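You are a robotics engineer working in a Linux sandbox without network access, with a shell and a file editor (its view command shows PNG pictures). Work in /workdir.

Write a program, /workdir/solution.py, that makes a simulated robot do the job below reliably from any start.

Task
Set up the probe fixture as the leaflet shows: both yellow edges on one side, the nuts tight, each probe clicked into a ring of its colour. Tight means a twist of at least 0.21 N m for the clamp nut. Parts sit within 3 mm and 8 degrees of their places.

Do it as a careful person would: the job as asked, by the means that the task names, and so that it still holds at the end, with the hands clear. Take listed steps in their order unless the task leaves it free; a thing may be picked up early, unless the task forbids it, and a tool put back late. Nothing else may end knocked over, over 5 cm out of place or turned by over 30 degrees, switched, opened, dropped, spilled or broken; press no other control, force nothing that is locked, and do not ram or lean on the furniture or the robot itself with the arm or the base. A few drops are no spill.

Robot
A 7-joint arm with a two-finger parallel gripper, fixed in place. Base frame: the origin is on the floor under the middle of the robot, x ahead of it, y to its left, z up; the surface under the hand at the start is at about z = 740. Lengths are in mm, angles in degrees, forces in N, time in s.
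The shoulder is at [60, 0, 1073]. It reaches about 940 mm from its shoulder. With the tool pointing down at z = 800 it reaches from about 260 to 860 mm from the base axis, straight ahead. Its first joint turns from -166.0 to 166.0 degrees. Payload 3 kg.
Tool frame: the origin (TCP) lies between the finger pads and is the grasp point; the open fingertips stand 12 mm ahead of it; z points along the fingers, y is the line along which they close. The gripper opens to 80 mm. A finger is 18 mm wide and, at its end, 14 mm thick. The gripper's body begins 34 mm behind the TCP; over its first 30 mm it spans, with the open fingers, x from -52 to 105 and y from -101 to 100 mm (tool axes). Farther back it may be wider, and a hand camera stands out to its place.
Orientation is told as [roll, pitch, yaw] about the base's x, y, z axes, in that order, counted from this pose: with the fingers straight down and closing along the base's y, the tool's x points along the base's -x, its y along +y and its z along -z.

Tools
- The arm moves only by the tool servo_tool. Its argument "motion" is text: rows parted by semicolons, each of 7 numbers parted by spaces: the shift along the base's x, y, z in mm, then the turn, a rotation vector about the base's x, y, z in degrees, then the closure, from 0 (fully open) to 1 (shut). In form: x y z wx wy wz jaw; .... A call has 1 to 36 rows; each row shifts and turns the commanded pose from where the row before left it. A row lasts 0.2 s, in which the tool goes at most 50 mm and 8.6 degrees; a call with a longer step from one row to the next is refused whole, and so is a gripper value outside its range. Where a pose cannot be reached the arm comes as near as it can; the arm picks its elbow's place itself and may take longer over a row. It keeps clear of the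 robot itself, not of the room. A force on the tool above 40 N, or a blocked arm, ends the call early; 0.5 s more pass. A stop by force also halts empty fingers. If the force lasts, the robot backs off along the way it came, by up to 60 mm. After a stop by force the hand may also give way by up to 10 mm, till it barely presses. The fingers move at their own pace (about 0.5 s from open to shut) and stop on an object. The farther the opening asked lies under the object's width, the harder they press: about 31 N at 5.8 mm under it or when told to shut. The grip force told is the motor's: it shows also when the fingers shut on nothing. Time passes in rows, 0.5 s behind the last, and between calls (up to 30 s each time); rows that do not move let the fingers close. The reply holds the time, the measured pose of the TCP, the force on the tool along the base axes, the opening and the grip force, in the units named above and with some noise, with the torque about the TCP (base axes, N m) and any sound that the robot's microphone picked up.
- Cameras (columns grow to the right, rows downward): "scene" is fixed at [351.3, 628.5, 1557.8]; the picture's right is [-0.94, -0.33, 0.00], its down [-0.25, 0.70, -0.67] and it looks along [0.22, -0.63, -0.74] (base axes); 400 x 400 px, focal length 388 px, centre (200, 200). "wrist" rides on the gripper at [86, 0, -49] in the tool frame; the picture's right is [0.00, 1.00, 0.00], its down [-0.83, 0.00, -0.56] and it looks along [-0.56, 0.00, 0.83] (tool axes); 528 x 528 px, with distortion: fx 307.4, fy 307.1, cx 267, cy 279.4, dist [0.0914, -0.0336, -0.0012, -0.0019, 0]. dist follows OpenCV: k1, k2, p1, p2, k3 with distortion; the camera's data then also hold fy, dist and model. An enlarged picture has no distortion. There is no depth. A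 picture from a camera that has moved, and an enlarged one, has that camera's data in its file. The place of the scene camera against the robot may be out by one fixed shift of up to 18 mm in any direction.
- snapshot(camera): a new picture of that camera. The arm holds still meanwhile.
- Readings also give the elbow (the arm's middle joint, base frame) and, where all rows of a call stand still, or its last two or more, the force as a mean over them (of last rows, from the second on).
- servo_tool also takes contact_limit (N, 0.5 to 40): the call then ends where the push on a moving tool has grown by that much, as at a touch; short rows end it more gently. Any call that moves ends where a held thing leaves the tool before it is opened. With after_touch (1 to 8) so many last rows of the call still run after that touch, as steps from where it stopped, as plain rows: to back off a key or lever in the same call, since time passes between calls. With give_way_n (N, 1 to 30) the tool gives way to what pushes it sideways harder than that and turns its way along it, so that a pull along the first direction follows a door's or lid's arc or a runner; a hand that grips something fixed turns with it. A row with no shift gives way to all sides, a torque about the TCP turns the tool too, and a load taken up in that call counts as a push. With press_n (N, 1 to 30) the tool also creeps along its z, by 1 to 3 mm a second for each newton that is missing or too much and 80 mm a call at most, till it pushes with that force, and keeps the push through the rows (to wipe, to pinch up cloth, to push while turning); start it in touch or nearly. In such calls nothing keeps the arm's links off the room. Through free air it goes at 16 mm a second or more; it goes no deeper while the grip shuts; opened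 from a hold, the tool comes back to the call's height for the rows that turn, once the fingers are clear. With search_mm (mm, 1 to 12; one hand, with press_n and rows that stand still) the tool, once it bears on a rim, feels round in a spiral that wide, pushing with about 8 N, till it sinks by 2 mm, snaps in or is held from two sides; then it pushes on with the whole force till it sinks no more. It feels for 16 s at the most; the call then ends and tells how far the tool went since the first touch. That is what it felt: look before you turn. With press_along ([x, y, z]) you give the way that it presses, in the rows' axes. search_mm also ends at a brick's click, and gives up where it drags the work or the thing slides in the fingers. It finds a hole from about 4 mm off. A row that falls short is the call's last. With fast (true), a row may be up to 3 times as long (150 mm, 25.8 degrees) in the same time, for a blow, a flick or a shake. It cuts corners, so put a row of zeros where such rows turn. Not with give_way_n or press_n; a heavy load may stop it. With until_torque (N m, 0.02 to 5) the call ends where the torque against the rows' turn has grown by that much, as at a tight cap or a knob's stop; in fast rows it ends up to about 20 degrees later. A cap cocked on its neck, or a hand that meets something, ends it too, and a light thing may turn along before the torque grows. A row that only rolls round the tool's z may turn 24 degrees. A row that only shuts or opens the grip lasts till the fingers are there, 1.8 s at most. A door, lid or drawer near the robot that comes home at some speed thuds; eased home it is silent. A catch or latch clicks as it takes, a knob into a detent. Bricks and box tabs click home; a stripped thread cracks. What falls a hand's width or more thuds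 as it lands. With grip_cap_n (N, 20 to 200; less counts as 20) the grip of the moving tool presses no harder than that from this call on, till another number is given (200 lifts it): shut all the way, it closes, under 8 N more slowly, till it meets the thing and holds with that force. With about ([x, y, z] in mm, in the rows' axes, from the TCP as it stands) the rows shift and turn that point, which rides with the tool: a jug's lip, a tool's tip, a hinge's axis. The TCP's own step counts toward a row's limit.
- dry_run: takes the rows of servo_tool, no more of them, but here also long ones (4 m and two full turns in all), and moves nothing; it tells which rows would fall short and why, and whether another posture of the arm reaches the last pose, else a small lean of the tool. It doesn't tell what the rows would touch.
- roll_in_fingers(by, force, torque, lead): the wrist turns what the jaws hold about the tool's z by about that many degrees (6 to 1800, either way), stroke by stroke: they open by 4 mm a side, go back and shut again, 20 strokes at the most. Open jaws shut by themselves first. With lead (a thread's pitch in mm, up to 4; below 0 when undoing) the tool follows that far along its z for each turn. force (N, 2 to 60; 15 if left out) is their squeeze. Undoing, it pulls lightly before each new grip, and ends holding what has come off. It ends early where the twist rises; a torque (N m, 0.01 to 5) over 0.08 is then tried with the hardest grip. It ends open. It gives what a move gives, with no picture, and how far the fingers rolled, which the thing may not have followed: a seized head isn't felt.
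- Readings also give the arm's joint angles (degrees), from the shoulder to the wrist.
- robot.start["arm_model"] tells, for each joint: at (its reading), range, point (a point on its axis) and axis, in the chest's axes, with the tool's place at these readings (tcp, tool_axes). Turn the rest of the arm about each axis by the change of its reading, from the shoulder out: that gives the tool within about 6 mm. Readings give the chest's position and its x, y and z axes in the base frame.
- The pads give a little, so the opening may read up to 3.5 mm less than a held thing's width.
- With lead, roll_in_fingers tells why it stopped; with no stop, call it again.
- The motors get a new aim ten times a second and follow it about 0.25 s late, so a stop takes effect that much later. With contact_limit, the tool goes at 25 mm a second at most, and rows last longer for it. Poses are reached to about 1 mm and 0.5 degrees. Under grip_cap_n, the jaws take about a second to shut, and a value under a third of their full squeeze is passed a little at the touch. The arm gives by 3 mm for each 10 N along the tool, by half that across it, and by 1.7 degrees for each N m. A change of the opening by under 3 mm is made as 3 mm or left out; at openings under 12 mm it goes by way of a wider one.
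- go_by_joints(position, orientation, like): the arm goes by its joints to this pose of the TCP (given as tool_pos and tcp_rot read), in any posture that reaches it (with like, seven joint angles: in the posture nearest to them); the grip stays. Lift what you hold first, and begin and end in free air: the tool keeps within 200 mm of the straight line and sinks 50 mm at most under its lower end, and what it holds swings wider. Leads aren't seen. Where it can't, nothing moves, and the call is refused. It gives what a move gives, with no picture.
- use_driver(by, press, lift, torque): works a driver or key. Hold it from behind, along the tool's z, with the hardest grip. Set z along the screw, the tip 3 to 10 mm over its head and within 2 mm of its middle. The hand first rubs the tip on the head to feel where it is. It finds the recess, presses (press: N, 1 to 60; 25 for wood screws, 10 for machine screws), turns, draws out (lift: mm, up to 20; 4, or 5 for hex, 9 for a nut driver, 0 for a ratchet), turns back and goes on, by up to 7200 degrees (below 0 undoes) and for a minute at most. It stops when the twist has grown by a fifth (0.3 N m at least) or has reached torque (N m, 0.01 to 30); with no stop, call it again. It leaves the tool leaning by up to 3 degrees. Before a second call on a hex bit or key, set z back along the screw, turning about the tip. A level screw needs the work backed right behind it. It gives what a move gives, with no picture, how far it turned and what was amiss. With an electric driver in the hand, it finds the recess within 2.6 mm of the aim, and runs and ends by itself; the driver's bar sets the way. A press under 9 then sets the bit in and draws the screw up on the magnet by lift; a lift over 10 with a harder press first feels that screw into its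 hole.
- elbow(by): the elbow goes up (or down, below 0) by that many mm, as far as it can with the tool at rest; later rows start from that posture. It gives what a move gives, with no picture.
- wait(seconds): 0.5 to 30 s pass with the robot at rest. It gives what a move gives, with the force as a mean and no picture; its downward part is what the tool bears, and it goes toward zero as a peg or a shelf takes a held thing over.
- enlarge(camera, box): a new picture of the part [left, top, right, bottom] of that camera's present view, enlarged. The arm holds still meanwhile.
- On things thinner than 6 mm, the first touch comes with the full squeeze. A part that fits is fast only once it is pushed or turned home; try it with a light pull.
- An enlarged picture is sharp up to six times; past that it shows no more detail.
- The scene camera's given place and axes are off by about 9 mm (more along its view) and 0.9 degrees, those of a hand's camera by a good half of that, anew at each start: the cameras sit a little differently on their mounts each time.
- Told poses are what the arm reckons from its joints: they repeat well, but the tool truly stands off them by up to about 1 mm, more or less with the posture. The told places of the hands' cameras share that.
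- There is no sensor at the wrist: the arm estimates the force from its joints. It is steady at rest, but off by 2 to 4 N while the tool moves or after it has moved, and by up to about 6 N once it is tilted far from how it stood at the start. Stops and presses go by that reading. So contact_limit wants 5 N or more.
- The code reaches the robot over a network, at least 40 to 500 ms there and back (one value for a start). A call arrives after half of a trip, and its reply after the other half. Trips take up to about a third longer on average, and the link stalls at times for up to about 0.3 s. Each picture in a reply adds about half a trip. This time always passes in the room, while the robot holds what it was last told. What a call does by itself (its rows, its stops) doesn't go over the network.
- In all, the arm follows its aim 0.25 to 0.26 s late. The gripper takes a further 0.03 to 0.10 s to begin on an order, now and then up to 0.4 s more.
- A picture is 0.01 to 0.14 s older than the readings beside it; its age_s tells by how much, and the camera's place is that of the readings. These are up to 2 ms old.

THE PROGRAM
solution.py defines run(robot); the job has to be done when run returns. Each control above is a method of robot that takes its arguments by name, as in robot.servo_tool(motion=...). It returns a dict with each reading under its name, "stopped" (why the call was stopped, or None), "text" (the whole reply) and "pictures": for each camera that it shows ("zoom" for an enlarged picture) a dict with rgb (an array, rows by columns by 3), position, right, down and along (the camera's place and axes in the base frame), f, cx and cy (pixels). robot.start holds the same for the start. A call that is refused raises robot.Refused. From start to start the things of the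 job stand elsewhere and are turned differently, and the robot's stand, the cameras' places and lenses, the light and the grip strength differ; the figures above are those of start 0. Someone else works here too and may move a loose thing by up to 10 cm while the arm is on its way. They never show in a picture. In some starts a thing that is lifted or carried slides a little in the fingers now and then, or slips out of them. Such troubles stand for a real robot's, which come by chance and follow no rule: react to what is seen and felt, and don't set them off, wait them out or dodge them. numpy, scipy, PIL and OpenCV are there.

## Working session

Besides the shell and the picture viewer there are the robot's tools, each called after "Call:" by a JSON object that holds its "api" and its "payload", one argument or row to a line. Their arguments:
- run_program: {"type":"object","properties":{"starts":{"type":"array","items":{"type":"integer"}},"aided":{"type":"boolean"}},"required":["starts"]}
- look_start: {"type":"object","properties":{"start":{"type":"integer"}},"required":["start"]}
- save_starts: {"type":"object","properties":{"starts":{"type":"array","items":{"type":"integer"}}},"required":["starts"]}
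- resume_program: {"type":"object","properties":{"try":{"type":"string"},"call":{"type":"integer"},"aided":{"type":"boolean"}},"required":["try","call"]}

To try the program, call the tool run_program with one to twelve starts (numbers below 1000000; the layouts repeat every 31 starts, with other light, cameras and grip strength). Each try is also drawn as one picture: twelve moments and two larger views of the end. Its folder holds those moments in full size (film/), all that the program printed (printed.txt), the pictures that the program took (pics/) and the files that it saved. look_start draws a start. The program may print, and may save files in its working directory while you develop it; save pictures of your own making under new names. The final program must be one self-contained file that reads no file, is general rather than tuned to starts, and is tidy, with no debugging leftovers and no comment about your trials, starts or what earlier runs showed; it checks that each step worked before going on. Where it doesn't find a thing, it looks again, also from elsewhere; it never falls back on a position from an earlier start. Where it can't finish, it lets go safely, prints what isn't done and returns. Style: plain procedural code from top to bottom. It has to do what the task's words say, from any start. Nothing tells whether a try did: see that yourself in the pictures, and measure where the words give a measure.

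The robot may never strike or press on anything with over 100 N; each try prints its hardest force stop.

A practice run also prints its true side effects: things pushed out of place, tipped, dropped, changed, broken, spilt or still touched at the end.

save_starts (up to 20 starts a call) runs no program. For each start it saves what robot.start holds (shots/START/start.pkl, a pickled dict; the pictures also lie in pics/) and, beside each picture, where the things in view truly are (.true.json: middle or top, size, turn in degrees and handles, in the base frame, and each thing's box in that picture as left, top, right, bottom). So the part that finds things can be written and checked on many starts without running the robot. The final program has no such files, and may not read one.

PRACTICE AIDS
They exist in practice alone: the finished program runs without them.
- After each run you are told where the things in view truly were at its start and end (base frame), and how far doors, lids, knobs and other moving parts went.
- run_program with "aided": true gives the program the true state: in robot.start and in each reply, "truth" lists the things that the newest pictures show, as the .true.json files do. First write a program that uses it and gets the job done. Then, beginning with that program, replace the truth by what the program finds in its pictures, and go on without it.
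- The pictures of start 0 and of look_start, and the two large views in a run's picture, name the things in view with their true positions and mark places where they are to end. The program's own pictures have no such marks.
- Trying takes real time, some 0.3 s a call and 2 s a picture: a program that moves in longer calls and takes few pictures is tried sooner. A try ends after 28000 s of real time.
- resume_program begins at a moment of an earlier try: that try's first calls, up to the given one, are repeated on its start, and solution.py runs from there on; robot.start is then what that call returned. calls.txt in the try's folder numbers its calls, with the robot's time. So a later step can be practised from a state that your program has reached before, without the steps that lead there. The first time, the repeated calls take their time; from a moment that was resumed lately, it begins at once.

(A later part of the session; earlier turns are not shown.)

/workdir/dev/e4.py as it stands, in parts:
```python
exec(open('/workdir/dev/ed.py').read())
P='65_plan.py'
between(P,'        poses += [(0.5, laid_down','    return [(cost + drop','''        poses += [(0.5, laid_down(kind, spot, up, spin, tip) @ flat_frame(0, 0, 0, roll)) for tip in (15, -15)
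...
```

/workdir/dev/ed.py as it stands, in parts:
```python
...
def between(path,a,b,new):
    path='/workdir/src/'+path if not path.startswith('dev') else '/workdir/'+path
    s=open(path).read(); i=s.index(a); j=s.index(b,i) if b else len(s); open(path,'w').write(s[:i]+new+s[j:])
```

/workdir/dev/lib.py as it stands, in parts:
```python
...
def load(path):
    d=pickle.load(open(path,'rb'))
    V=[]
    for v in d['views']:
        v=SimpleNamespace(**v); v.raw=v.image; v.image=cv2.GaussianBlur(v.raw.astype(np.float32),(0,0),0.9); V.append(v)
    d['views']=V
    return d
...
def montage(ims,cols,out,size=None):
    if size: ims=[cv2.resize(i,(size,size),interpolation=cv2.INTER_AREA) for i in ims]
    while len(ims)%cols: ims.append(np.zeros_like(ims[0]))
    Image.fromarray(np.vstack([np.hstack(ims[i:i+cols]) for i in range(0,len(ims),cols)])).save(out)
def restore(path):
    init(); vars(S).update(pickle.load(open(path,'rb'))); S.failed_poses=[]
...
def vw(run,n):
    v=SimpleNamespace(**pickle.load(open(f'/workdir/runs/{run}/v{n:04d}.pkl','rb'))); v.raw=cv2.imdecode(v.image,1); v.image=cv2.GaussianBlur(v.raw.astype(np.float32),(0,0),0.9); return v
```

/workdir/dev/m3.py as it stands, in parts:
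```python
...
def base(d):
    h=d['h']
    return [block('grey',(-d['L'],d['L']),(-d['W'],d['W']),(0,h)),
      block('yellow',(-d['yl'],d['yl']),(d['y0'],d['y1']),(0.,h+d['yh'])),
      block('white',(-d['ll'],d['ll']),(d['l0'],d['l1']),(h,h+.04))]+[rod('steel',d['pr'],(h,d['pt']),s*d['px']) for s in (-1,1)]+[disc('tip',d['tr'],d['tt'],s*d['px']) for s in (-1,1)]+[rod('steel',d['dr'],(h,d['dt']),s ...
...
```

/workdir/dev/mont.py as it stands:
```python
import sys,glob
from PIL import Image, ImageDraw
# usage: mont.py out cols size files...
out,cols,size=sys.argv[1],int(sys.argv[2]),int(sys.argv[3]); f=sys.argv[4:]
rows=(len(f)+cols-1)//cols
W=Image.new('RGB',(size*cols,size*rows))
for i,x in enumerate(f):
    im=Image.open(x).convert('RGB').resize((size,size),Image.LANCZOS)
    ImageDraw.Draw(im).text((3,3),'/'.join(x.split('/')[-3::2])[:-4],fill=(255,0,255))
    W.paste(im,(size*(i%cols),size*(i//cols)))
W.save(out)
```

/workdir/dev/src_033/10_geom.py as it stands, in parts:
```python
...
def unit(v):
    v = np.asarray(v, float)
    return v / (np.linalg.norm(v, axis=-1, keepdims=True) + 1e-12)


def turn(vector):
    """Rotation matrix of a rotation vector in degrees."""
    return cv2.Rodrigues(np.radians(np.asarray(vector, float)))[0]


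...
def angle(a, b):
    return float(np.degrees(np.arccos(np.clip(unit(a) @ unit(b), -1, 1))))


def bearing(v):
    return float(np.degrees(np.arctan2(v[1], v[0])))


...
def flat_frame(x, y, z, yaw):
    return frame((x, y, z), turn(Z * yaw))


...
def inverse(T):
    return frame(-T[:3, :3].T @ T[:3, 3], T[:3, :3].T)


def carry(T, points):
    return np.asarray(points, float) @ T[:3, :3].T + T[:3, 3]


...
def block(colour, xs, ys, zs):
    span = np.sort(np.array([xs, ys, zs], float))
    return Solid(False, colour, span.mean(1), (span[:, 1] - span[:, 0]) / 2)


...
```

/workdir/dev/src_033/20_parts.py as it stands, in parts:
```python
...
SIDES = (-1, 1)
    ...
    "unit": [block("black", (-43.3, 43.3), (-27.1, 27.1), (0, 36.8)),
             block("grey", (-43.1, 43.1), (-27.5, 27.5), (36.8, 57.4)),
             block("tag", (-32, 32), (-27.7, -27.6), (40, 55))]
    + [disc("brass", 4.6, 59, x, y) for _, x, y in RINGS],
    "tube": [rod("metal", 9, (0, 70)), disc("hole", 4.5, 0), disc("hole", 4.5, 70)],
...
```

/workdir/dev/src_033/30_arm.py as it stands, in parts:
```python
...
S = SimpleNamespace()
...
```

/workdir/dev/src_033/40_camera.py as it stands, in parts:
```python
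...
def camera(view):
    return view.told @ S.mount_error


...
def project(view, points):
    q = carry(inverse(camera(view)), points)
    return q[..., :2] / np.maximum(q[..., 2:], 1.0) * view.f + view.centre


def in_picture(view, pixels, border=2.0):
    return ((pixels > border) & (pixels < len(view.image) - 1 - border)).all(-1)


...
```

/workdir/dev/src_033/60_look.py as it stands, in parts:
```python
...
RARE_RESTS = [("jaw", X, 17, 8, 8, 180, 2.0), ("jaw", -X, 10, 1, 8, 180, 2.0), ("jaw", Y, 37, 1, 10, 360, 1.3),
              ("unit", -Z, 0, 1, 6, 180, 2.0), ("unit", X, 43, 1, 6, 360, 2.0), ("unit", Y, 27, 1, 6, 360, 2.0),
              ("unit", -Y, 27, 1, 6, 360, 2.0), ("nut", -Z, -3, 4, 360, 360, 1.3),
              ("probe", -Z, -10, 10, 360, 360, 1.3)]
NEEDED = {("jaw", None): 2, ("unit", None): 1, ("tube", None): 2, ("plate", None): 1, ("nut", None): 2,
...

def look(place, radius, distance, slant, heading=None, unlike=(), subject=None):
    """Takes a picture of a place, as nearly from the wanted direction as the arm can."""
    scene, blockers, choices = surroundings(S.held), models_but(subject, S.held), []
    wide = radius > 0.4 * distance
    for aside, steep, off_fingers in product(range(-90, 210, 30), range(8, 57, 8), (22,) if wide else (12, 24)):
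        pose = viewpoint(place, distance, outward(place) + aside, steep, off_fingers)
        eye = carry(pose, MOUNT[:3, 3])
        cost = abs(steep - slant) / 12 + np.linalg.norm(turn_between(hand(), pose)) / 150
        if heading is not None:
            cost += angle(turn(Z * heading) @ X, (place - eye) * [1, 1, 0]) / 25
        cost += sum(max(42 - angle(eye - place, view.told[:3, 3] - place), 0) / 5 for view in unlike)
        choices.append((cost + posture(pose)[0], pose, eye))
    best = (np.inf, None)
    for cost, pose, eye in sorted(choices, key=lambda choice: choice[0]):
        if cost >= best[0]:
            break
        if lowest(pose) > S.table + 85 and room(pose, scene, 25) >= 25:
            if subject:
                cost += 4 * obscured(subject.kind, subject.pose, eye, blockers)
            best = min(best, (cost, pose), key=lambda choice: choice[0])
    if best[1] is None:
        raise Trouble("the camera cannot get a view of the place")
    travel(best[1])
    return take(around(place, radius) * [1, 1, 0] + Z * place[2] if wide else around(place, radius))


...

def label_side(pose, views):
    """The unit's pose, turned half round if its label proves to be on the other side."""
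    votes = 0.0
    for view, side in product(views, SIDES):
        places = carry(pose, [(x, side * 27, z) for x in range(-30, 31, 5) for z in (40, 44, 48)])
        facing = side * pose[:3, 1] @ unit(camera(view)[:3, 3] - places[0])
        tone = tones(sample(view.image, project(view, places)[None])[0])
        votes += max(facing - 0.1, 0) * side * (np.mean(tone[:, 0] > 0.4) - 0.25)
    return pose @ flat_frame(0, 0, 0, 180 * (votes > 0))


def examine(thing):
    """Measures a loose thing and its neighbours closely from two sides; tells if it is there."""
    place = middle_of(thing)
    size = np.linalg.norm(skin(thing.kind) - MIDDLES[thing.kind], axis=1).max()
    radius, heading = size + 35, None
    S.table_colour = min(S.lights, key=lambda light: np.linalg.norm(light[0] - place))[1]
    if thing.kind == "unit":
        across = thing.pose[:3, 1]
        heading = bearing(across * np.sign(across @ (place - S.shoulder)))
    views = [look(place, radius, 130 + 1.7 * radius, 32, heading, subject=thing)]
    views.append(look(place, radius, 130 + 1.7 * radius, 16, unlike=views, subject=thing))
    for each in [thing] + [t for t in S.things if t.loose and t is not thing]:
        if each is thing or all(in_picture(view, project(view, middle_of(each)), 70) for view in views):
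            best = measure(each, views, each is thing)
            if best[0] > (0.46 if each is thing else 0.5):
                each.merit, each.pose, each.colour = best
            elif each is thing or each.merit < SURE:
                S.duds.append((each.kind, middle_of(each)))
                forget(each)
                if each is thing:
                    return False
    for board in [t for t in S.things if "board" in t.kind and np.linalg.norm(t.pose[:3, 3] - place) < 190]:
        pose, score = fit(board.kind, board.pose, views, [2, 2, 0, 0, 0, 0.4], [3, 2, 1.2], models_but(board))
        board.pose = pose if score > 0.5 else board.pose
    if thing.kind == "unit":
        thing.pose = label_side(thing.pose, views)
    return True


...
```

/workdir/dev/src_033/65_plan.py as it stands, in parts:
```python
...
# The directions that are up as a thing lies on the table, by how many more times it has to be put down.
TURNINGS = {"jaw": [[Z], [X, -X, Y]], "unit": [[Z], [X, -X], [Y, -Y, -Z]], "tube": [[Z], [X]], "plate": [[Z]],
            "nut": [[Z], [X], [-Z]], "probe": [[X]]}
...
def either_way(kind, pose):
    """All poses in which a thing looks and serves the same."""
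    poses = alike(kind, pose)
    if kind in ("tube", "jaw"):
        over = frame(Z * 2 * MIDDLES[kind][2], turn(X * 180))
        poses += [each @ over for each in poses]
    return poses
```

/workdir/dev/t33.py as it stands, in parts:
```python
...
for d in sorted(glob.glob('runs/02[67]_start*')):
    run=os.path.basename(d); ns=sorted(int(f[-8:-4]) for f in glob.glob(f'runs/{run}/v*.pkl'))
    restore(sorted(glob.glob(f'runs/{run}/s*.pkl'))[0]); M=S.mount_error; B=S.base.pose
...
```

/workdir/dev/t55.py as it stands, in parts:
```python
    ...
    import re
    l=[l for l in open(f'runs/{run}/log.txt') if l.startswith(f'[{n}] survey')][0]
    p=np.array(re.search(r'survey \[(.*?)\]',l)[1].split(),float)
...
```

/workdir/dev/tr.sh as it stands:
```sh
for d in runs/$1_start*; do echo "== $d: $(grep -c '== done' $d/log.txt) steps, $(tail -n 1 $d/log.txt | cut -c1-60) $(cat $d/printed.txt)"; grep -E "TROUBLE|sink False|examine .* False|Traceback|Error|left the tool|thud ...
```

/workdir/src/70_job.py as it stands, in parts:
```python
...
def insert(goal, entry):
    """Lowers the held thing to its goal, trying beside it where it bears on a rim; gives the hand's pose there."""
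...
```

```bash
cd /workdir; bash dev/tr.sh 033; grep -nE "unit" runs/033_start20/log.txt | cut -c1-200 | head -30
```

```text
== runs/033_start13: 17 steps, [760] memory 561 
[548]    servo_tool {} z 859.7 F [0.7, 2.2, 0.3] w 0.0 heard: thud | stopped in row 18: the held thing left the tool
[548] TROUBLE in travel the arm did not get to its pose
== runs/033_start15: 17 steps, [764] memory 561 
[55]    servo_tool {} z 799.6 F [-0.8, 2.4, 1.7] w 0.0 heard: thud | stopped in row 3: the held thing left the tool
[56] TROUBLE in line_up the jaw has slipped
[170] examine tube None False 0.49 [-30.5  29.6  21.2]
[176] examine tube None False 0.48 [94.3 55.7 19.7]
== runs/033_start20: 17 steps, [813] memory 561 
[77]    servo_tool {} z 899.5 F [-0.1, 1.3, 1.9] w 0.0 heard: thud | stopped in row 18: the held thing left the tool
[77] TROUBLE in travel the arm did not get to its pose
[540]    servo_tool {} z 919.9 F [-0.2, 0.3, 0.3] w 0.0 heard: thud | stopped in row 8: the held thing left the tool
[540] TROUBLE in travel the arm did not get to its pose
== runs/033_start24: 17 steps, [887] memory 561 
[139]    servo_tool {} z 939.1 F [-0.6, 0.5, 0.0] w 0.0 heard: thud | stopped in row 14: the held thing left the tool
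[139] TROUBLE in travel the arm did not get to its pose
[225]    servo_tool {} z 879.8 F [-0.1, -0.9, -0.3] w 0.0 stopped in row 4: the held thing left the tool
[225] TROUBLE in travel the arm did not get to its pose
[373] TROUBLE in fetch the hand cannot get at the probe
[535] TROUBLE in pick the probe is no longer where it was
[546] examine probe grey False 0.87 [  64.8 -110.3    6.1]
[563]    servo_tool {} z 839.2 F [-0.2, -2.5, 0.0] w 0.0 stopped in row 3: the held thing left the tool
[563] TROUBLE in travel the arm did not get to its pose
[596]    servo_tool {} z 899.1 F [-2.0, -1.9, 0.4] w 0.0 heard: thud | stopped in row 14: the held thing left the tool
[596] TROUBLE in travel the arm did not get to its pose
[611] examine probe grey False 0.36 [-95.9   5.5   1.1]
[620] examine probe grey False 0.38 [296.6 -84.7  53.6]
[626] examine probe grey False 0.35 [285.4 -86.   53.2]
== runs/033_start26: 17 steps, [754] memory 561 
[154] examine tube None False 0.56 [95.2 53.3 24.8]
== runs/033_start9: 17 steps, [808] memory 561 
[126]    servo_tool {} z 939.4 F [1.3, 0.8, 1.0] w 0.0 heard: thud | stopped in row 12: the held thing left the tool
[126] TROUBLE in travel the arm did not get to its pose
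[260]    servo_tool {} z 899.3 F [1.2, -1.8, 0.5] w 0.0 stopped in row 4: the held thing left the tool
[260] TROUBLE in travel the arm did not get to its pose
4:[21] survey [-315.   40.    0.] nut:83 nut:80 grey:80 brown:79 black:77 red:70 blue:70 black:68 brown:67 grey:65 unit:87 tube:83 tube:79 jaw:72 plate:69 jaw:53
5:[24] survey [ 120. -130.    0.] nut:83 nut:80 grey:80 brown:79 black:77 red:70 blue:70 black:68 brown:67 grey:65 unit:87 tube:83 tube:79 jaw:72 plate:69 jaw:53
6:[27] survey [-120. -130.    0.] nut:83 nut:80 grey:80 brown:79 black:77 red:70 blue:70 black:68 brown:67 grey:65 unit:87 tube:83 tube:79 jaw:72 plate:69 jaw:53
7:[30] survey [ 430. -140.    0.] nut:83 nut:80 grey:80 brown:79 black:77 red:70 blue:70 black:68 brown:67 grey:65 unit:87 tube:83 tube:79 jaw:72 plate:69 jaw:53
9:[34] survey [-430. -140.    0.] nut:83 nut:80 grey:80 brown:79 black:77 red:70 blue:70 black:68 brown:67 grey:65 unit:87 tube:83 tube:79 jaw:72 plate:69 jaw:89
53:[83] survey [-145.  -61.    0.] 160 jaw nut:83 nut:80 grey:80 brown:79 black:77 red:70 blue:70 black:68 brown:67 grey:65 unit:87 tube:83 tube:79 plate:69 jaw:69
117:[145] examine unit None True 0.8 [-252.4   20.6    8.1] z[-0. -0.  1.] yaw29.0
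118:[145] pick unit cost 1.73 w 55.5 spare 9 hand [-252.1   20.8   56.3] z[-0.11 -0.06 -0.99] yaw-151.0 ->  [ 0.4  0.  62.2] z[-0.13  0.   -0.99] yaw180.0
119:[148]  fit confirm unit 0.95 d [ 0.15 -0.22  0.11] w [-0. -0.  0.]
120:[148]  fit confirm unit 0.95 d [ 0.15 -0.22  0.11] w [-0. -0.  0.]
124:[157]  fit measure_grip unit 0.77 d [ 0.16  0.04 -0.19] w [ 0.1 -0.3  0. ]
125:[157]  fit measure_grip unit 0.57 d [-0.06  0.03 -1.55] w [0.1 0.8 0. ]
126:[157]  fit measure_grip unit 0.77 d [ 0.16  0.04 -0.19] w [ 0.1 -0.3  0. ]
127:[157]  fit measure_grip unit 0.34 d [1.93 0.01 0.31] w [ 0.1 -0.2 -0. ]
128:[157]  fit measure_grip unit 0.38 d [-0.03  0.02 -0.31] w [ 0.1  1.1 -0. ]
129:[157]  fit measure_grip unit 0.36 d [-0.04  0.01 -1.56] w [ 0. -2.  0.]
130:[157]  fit measure_grip unit 0.32 d [1.16 0.01 0.38] w [ 0.   0.1 -0. ]
131:[157]  fit measure_grip unit 0.3 d [-0.04  0.02 -0.8 ] w [0.1 0.6 0. ]
132:[157]  fit measure_grip unit 0.48 d [-1.33  0.02 -1.61] w [ 0.1 -1.6  0. ]
133:[157]  fit measure_grip unit 0.45 d [-3.34 -0.01 -2.18] w [-0.   0.5 -0. ]
141:[166]  fit confirm unit 0.87 d [ 0.17 -0.35  0.7 ] w [ 0.3  0.4 -0.2]
142:[166]  fit confirm unit 0.87 d [ 0.15 -0.31 -3.23] w [ 0.3  0.4 -0.2]
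143:[166]  fit confirm unit 0.56 d [-1.18  0.88  1.37] w [-2.5 -0.6 -0.4]
144:[166]  fit confirm unit 0.53 d [-1.23  0.87 -2.28] w [-1.1 -0.5 -0.4]
145:[166]  confirmed unit [ 0.  0. 14.] z[0. 0. 1.] yaw0.0 cpu 91 real 341 t 331.3
146:[166] == done unit
```

View /workdir/runs/033_start20/film.png

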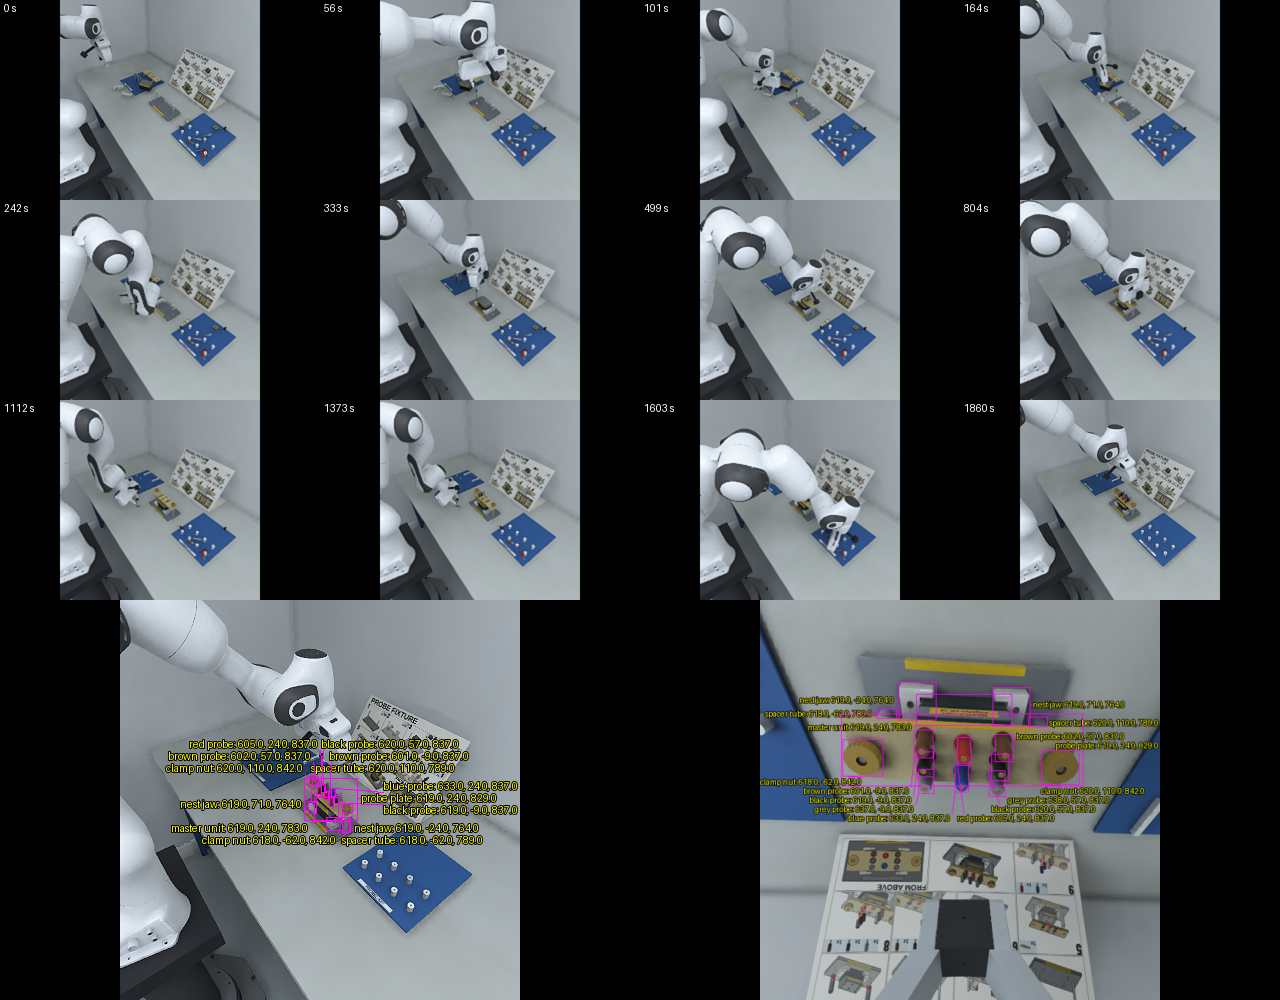

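```bash
cd /workdir && ls runs/033_start20 | grep -E "^o1(3[89]|4|5|6)" ; ls runs/033_start20/film; python dev/mont.py m.png 2 640 $(ls runs/033_start20/o14[0-5]_examine.jpg) $(ls runs/033_start20/o16[2-6]_confirm.jpg | head -1)  $(ls runs/033_start20/o157_insert.jpg)
```

```text
o138_confirm.jpg
o139_follow_fixture.jpg
o142_examine.jpg
o145_examine.jpg
o148_confirm.jpg
o157_insert.jpg
o157_measure_grip.jpg
o165_confirm.jpg
o166_follow_fixture.jpg
o169_examine.jpg
00_0s.png
01_56s.png
02_101s.png
03_164s.png
04_242s.png
05_333s.png
06_499s.png
07_804s.png
08_1112s.png
09_1373s.png
10_1603s.png
11_1860s.png
```

View /workdir/m.png

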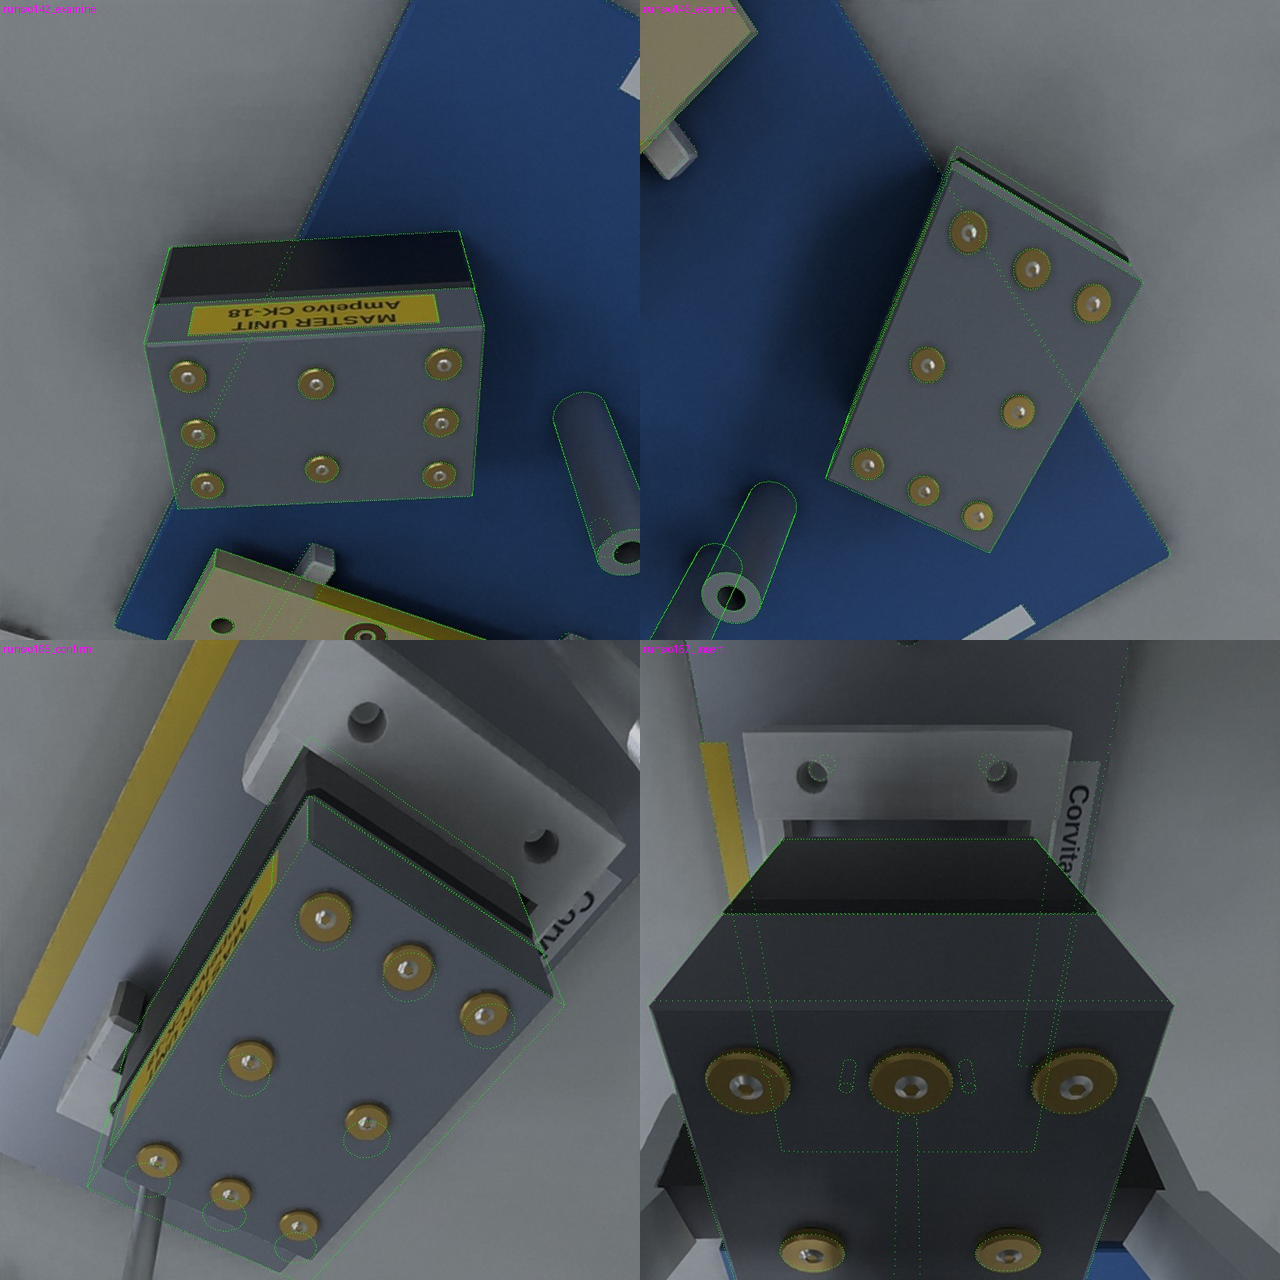

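```bash
cd /workdir && cat dev/lib.py | head -60; python - <<'E'
import pickle,glob,sys,numpy as np,cv2
sys.path.insert(0,'dev')
E
```

```text
import pickle,json,time,glob,sys,os
from scipy.optimize import least_squares
src=''.join(open(m).read() for m in sorted(glob.glob('/workdir/src/*.py')))
exec(src)
from PIL import Image
np.set_printoptions(suppress=True,precision=2,linewidth=160)
def init():
    S.shoulder=np.array([60,0,1073.]); S.table=740.; S.signatures={}; S.mount_error=np.eye(4); S.reading_offset=np.zeros(6); S.shunned=[]; S.lights=[]; S.told_ahead=0.
init()
def load(path):
    d=pickle.load(open(path,'rb'))
    V=[]
    for v in d['views']:
        v=SimpleNamespace(**v); v.raw=v.image; v.image=cv2.GaussianBlur(v.raw.astype(np.float32),(0,0),0.9); V.append(v)
    d['views']=V
    return d
def draw(view,items,scale=2,step=2.0,img=None):
    im=cv2.resize(view.raw,None,fx=scale,fy=scale,interpolation=cv2.INTER_CUBIC) if img is None else img
    eye=camera(view)[:3,3]
    for it in items:
        kind,pose=it[:2]; col=it[2] if len(it)>2 else (255,0,255)
        p,_=visible_edges(MODELS[kind],carry(inverse(pose),eye),step)
        for q in (project(view,carry(pose,p))+0.5)*scale-0.5:
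            if 0<=q[0]<im.shape[1] and 0<=q[1]<im.shape[0]: im[int(round(q[1])):int(round(q[1]))+1,int(round(q[0])):int(round(q[0]))+1]=col
    return im
def montage(ims,cols,out,size=None):
    if size: ims=[cv2.resize(i,(size,size),interpolation=cv2.INTER_AREA) for i in ims]
    while len(ims)%cols: ims.append(np.zeros_like(ims[0]))
    Image.fromarray(np.vstack([np.hstack(ims[i:i+cols]) for i in range(0,len(ims),cols)])).save(out)
def restore(path):
    init(); vars(S).update(pickle.load(open(path,'rb'))); S.failed_poses=[]
def loc(T): Q=inverse(S.base.pose)@T; return f'{Q[:3,3].round(1)} z{Q[:3,2].round(2)} yaw{bearing(Q[:3,0]):.0f}'
def show(p): return (round(p.cost,2),p.hand is not None and (p.width,round(p.spare,1),loc(p.hand),loc(p.goal@inverse(p.source)@p.hand)))
def why(pose,width,scene):
    so=finger_solids(width,PLAY)
    return np.array([*posture(pose)[:2],gap(so,pose,scene,9),headroom(carry(pose,corners(so))),gap(HAND_BODY,pose,scene,14),headroom(carry(pose,corners(HAND_BODY[:-1])))]).round(1)

def vw(run,n):
    v=SimpleNamespace(**pickle.load(open(f'/workdir/runs/{run}/v{n:04d}.pkl','rb'))); v.raw=cv2.imdecode(v.image,1); v.image=cv2.GaussianBlur(v.raw.astype(np.float32),(0,0),0.9); return v
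```

```bash
cd /workdir && cat > dev/t60.py <<'E'
exec(open('dev/lib.py').read())
ims=[]
for run in ('033_start20','033_start13','033_start24','033_start15'):
    restore(f'runs/{run}/end.pkl')
    done=[int(l[1:l.index(']')]) for l in open(f'runs/{run}/log.txt') if '== done' in l]
    best=[]
    for f in sorted(glob.glob(f'runs/{run}/v*.pkl')):
        n=int(f[-8:-4])
        if n<done[3]: continue
        v=vw(run,n); eye=carry(inverse(S.base.pose),camera(v)[:3,3]); p=project(v,carry(S.base.pose,[(0,27,60)]))
        if in_picture(v,p,30)[0] and n<done[6]: best.append((unit(eye-(0,27,60))[1],n))
    print(run,sorted(best)[-2:])
    ims.append(vw(run,max(best)[1]).raw)
montage(ims,2,'m.png')
E
python dev/t60.py
```

```text
033_start20 [(np.float64(-0.061905660702639774), 248), (np.float64(0.38032401934977106), 190)]
033_start13 [(np.float64(0.013507578180635376), 120), (np.float64(0.02346790885656481), 203)]
033_start24 [(np.float64(0.16291549129616764), 154), (np.float64(0.20728603758865605), 185)]
033_start15 [(np.float64(0.021127011135474917), 170), (np.float64(0.246008236545076), 212)]
```

View /workdir/m.png

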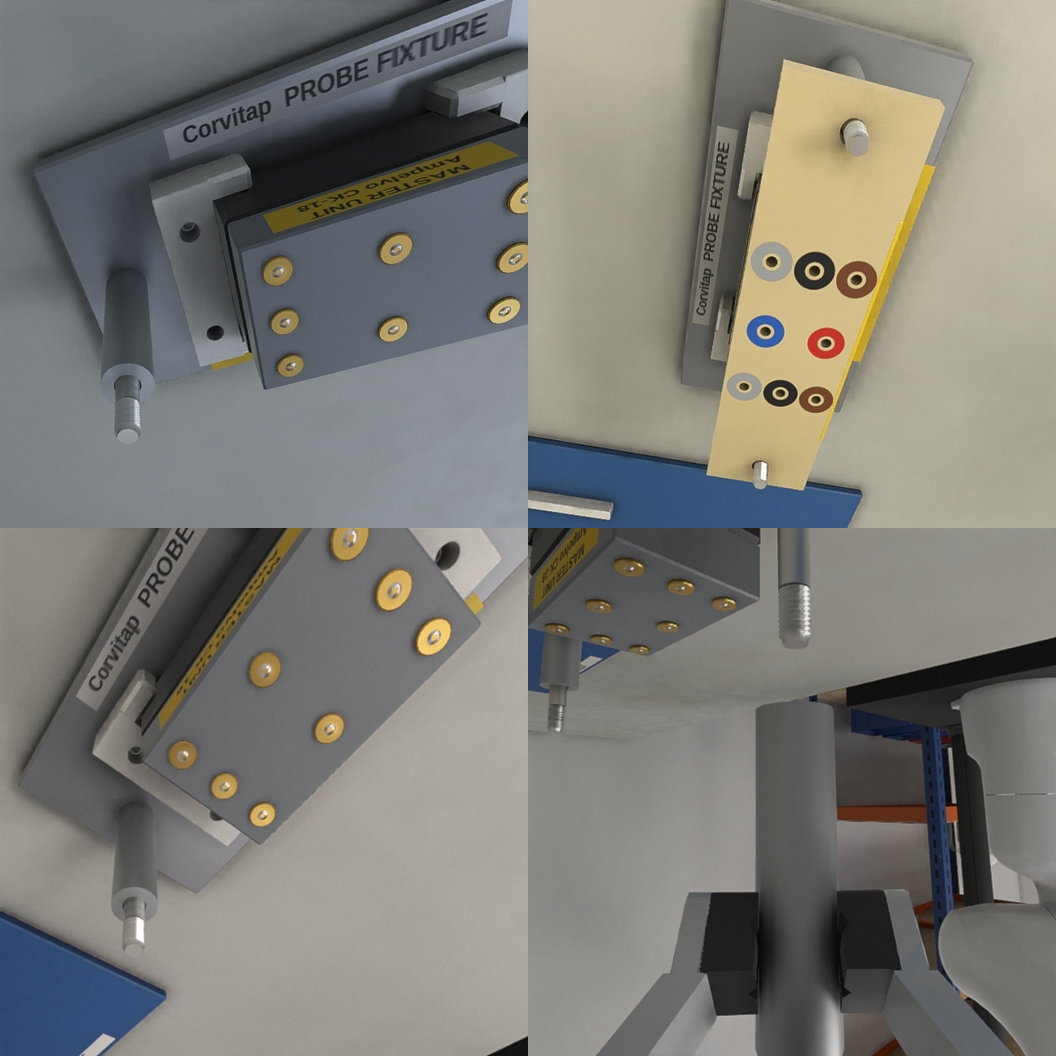

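```bash
cd /workdir && python - <<'E'
import json,glob,numpy as np
out=[]
for s in range(31):
    u=b=p=None
    for f in glob.glob(f'shots/{s}/pics/*.true.json'):
        d=json.load(open(f)); d=d if isinstance(d,list) else d.get('things',d)
        for t in d:
            n=t.get('name')
            k=[x for x in t if 'turn' in x]
            if n=='master unit': u=t[k[0]]
            if n=='probe plate': p=t[k[0]]
    if s==0: print(t)
    if u is not None and p is not None: out.append((s,round((u-p+180)%360-180)))
print(out)
E
```

```text
Traceback (most recent call last):
  File "<stdin>", line 10, in <module>
IndexError: list index out of range
```

```bash
cd /workdir && ls shots/3/pics; head -c 900 shots/3/pics/*scene*.true.json
```

```text
000_scene.json
000_scene.png
000_scene.true.json
000_wrist.json
000_wrist.png
000_wrist.true.json
{"time_s": 0.0, "things": [{"name": "nest jaw", "centre": [576.0, 419.0, 758.0], "size": [34.0, 74.0, 20.0], "yaw": -90.0, "tilt": 0, "foot_top_z": [748.0, 768.0], "box": [81, 276, 110, 306]}, {"name": "spacer tube", "centre": [767.0, 81.0, 775.0], "size": [18.0, 18.0, 70.0], "yaw": -127.0, "tilt": 0, "foot_top_z": [740.0, 810.0], "box": [150, 177, 158, 196]}, {"name": "nest jaw", "centre": [499.0, 300.0, 755.0], "size": [34.0, 74.0, 20.0], "yaw": 140.0, "tilt": 7, "foot_top_z": [740.0, 769.0], "box": [137, 275, 167, 291]}, {"name": "spacer tube", "centre": [663.0, 417.0, 783.0], "size": [18.0, 18.0, 70.0], "yaw": -106.0, "tilt": 0, "foot_top_z": [748.0, 818.0], "box": [69, 253, 83, 275]}, {"name": "master unit", "centre": [640.0, 248.0, 777.0], "size": [88.0, 56.0, 58.0], "yaw": -35.0, "tilt": 0, "foot_top_z": [748.0, 806.0], "box": [123, 217, 147, 255]}, {"name": "probe plate", "centre
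```

```bash
cd /workdir && python - <<'E'
import json,glob,numpy as np
out=[]
for s in range(31):
    u=b=p=None
    for f in glob.glob(f'shots/{s}/pics/*.true.json'):
        for t in json.load(open(f))['things']:
            n=t.get('name')
            if n=='master unit': u=t['yaw']
            if n=='fixture base': p=t['yaw']
    if u is not None and p is not None: out.append((s,round((u-p+180)%360-180)))
print(out)
E
ls *.png | head -20
```

```text
[(7, 88), (15, -6), (19, -8)]
l0.png
l1.png
l2.png
m.png
m1.png
m2.png
mj-69.png
mj111.png
mn-65.png
mn115.png
mp.png
mq-133.png
mq47.png
mu.png
```

```bash
cd /workdir && python - <<'E'
import json,glob,numpy as np
out=[]
for s in list(range(31))+list(range(100,140)):
    u=p=None
    for f in glob.glob(f'shots/{s}/pics/*.true.json'):
        for t in json.load(open(f))['things']:
            n=t.get('name')
            if n=='master unit': u=t['yaw']
            if n=='probe plate': p=t['yaw']
    if u is not None and p is not None: out.append((s,round((u-p+180)%360-180)))
print([o for o in out if o[0]<31])
E
python dev/mont.py m.png 3 520 l0.png l1.png l2.png
```

```text
[(0, 88), (1, -4), (2, -99), (3, 52), (4, -27), (5, -126), (6, -14), (7, 88), (8, -170), (9, -4), (10, 93), (11, 88), (12, 88), (13, 69), (14, 91), (15, -6), (16, 88), (17, 83), (18, 68), (19, -11), (20, -151), (21, 32), (22, 100), (23, 46), (24, 88), (25, -175), (26, 73), (27, -126), (28, 88), (29, -175), (30, 78)]
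```

View /workdir/m.png

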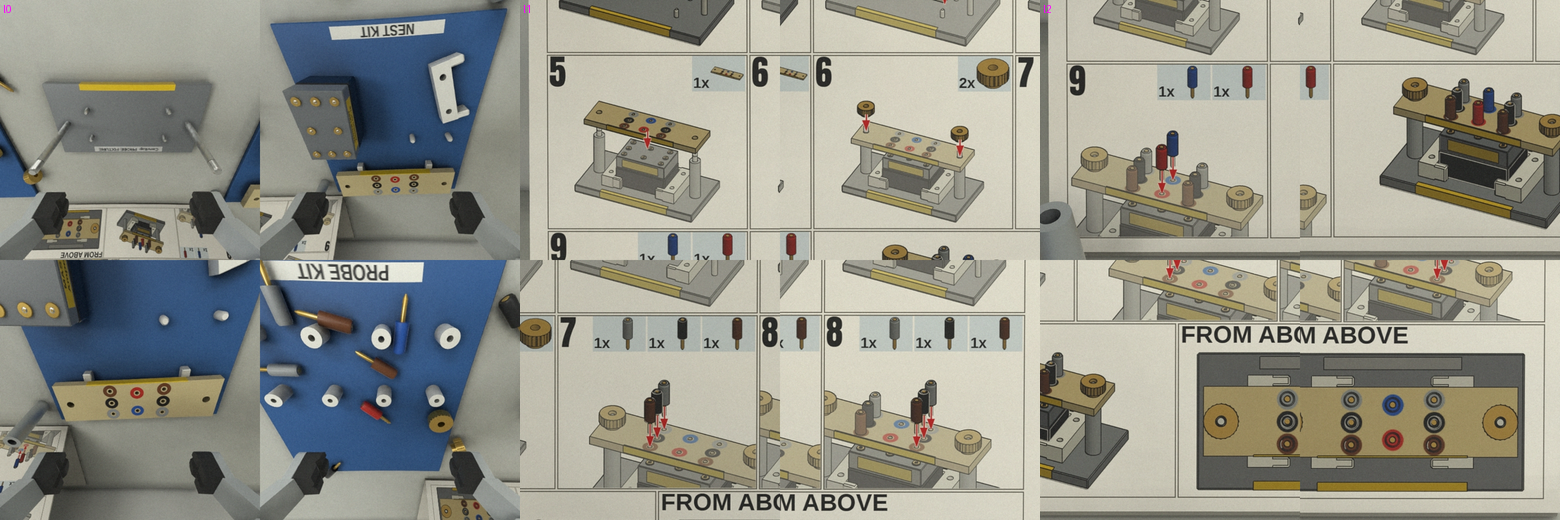

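```bash
cd /workdir && python - <<'E'
import sys; sys.path.insert(0,'dev'); from ed import *
between('60_look.py','def label_side(','def examine(','')
sub('60_look.py','''    radius, heading = size + 35, None
''','''    radius = size + 35
''')
sub('60_look.py','''    if thing.kind == "unit":
        across = thing.pose[:3, 1]
        heading = bearing(across * np.sign(across @ (place - S.shoulder)))
    views = [look(place, radius, 130 + 1.7 * radius, 32, heading, subject=thing)]''','''    views = [look(place, radius, 130 + 1.7 * radius, 32, subject=thing)]''')
sub('60_look.py','''    if thing.kind == "unit":
        thing.pose = label_side(thing.pose, views)
''','')
sub('60_look.py','slant, heading=None, unlike','slant, unlike')
sub('60_look.py','''        if heading is not None:
            cost += angle(turn(Z * heading) @ X, (place - eye) * [1, 1, 0]) / 25
''','')
sub('60_look.py','as nearly from the wanted direction as the arm can.','about slant degrees off the plumb line and unlike some earlier views.')
sub('60_look.py','''("unit", Y, 27, 1, 6, 360, 2.0),
              ("unit", -Y, 27, 1, 6, 360, 2.0), ("nut", -Z, -3, 4, 360, 360, 1.3),
              ("probe", -Z, -10, 10, 360, 360, 1.3)]''','''("unit", Y, 27, 1, 6, 360, 2.0),
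              ("nut", -Z, -3, 4, 360, 360, 1.3), ("probe", -Z, -10, 10, 360, 360, 1.3)]''')
sub('20_parts.py','''(36.8, 57.4)),
             block("tag", (-32, 32), (-27.7, -27.6), (40, 55))]
''','''(36.8, 57.4))]
    + [block("tag", (-32, 32), (s * 27.6, s * 27.7), (40, 55)) for s in SIDES]
''')
sub('65_plan.py','"unit": [[Z], [X, -X], [Y, -Y, -Z]]','"unit": [[Z], [X], [Y, -Z]]')
sub('65_plan.py','''        poses += [each @ over for each in poses]
''','''        poses += [each @ over for each in poses]
    if kind == "unit":
        poses.append(pose @ flat_frame(0, 0, 0, 180))
''')
E
grep -n "look(" src/*.py; awk 'length>120{print FILENAME": "FNR}' src/*.py; sed -n '/^def examine/,/^def search_plan/p' src/60_look.py; python dev/build.py dev/log.py
```

```text
src/60_look.py:25:def look(place, radius, distance, slant, unlike=(), subject=None):
src/60_look.py:160:    view = look(place, radius, 1.4 * radius + 120, 16)
src/60_look.py:302:    views = [look(place, radius, 130 + 1.7 * radius, 32, subject=thing)]
src/60_look.py:303:    views.append(look(place, radius, 130 + 1.7 * radius, 16, unlike=views, subject=thing))
src/70_job.py:246:    view = look(middle_of(thing), size + 15, 170 + size, 32, subject=thing)
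src/70_job.py:356:        look(carry(fixture_top().pose, Z * 10), 110, 290, 16)
def examine(thing):
    """Measures a loose thing and its neighbours closely from two sides; tells if it is there."""
    place = middle_of(thing)
    size = np.linalg.norm(skin(thing.kind) - MIDDLES[thing.kind], axis=1).max()
    radius = size + 35
    S.table_colour = min(S.lights, key=lambda light: np.linalg.norm(light[0] - place))[1]
    views = [look(place, radius, 130 + 1.7 * radius, 32, subject=thing)]
    views.append(look(place, radius, 130 + 1.7 * radius, 16, unlike=views, subject=thing))
    for each in [thing] + [t for t in S.things if t.loose and t is not thing]:
        if each is thing or all(in_picture(view, project(view, middle_of(each)), 70) for view in views):
            best = measure(each, views, each is thing)
            if best[0] > (0.46 if each is thing else 0.5):
                each.merit, each.pose, each.colour = best
            elif each is thing or each.merit < SURE:
                S.duds.append((each.kind, middle_of(each)))
                forget(each)
                if each is thing:
                    return False
    for board in [t for t in S.things if "board" in t.kind and np.linalg.norm(t.pose[:3, 3] - place) < 190]:
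        pose, score = fit(board.kind, board.pose, views, [2, 2, 0, 0, 0, 0.4], [3, 2, 1.2], models_but(board))
        board.pose = pose if score > 0.5 else board.pose
    return True


def search_plan(near):
2043 lines
```

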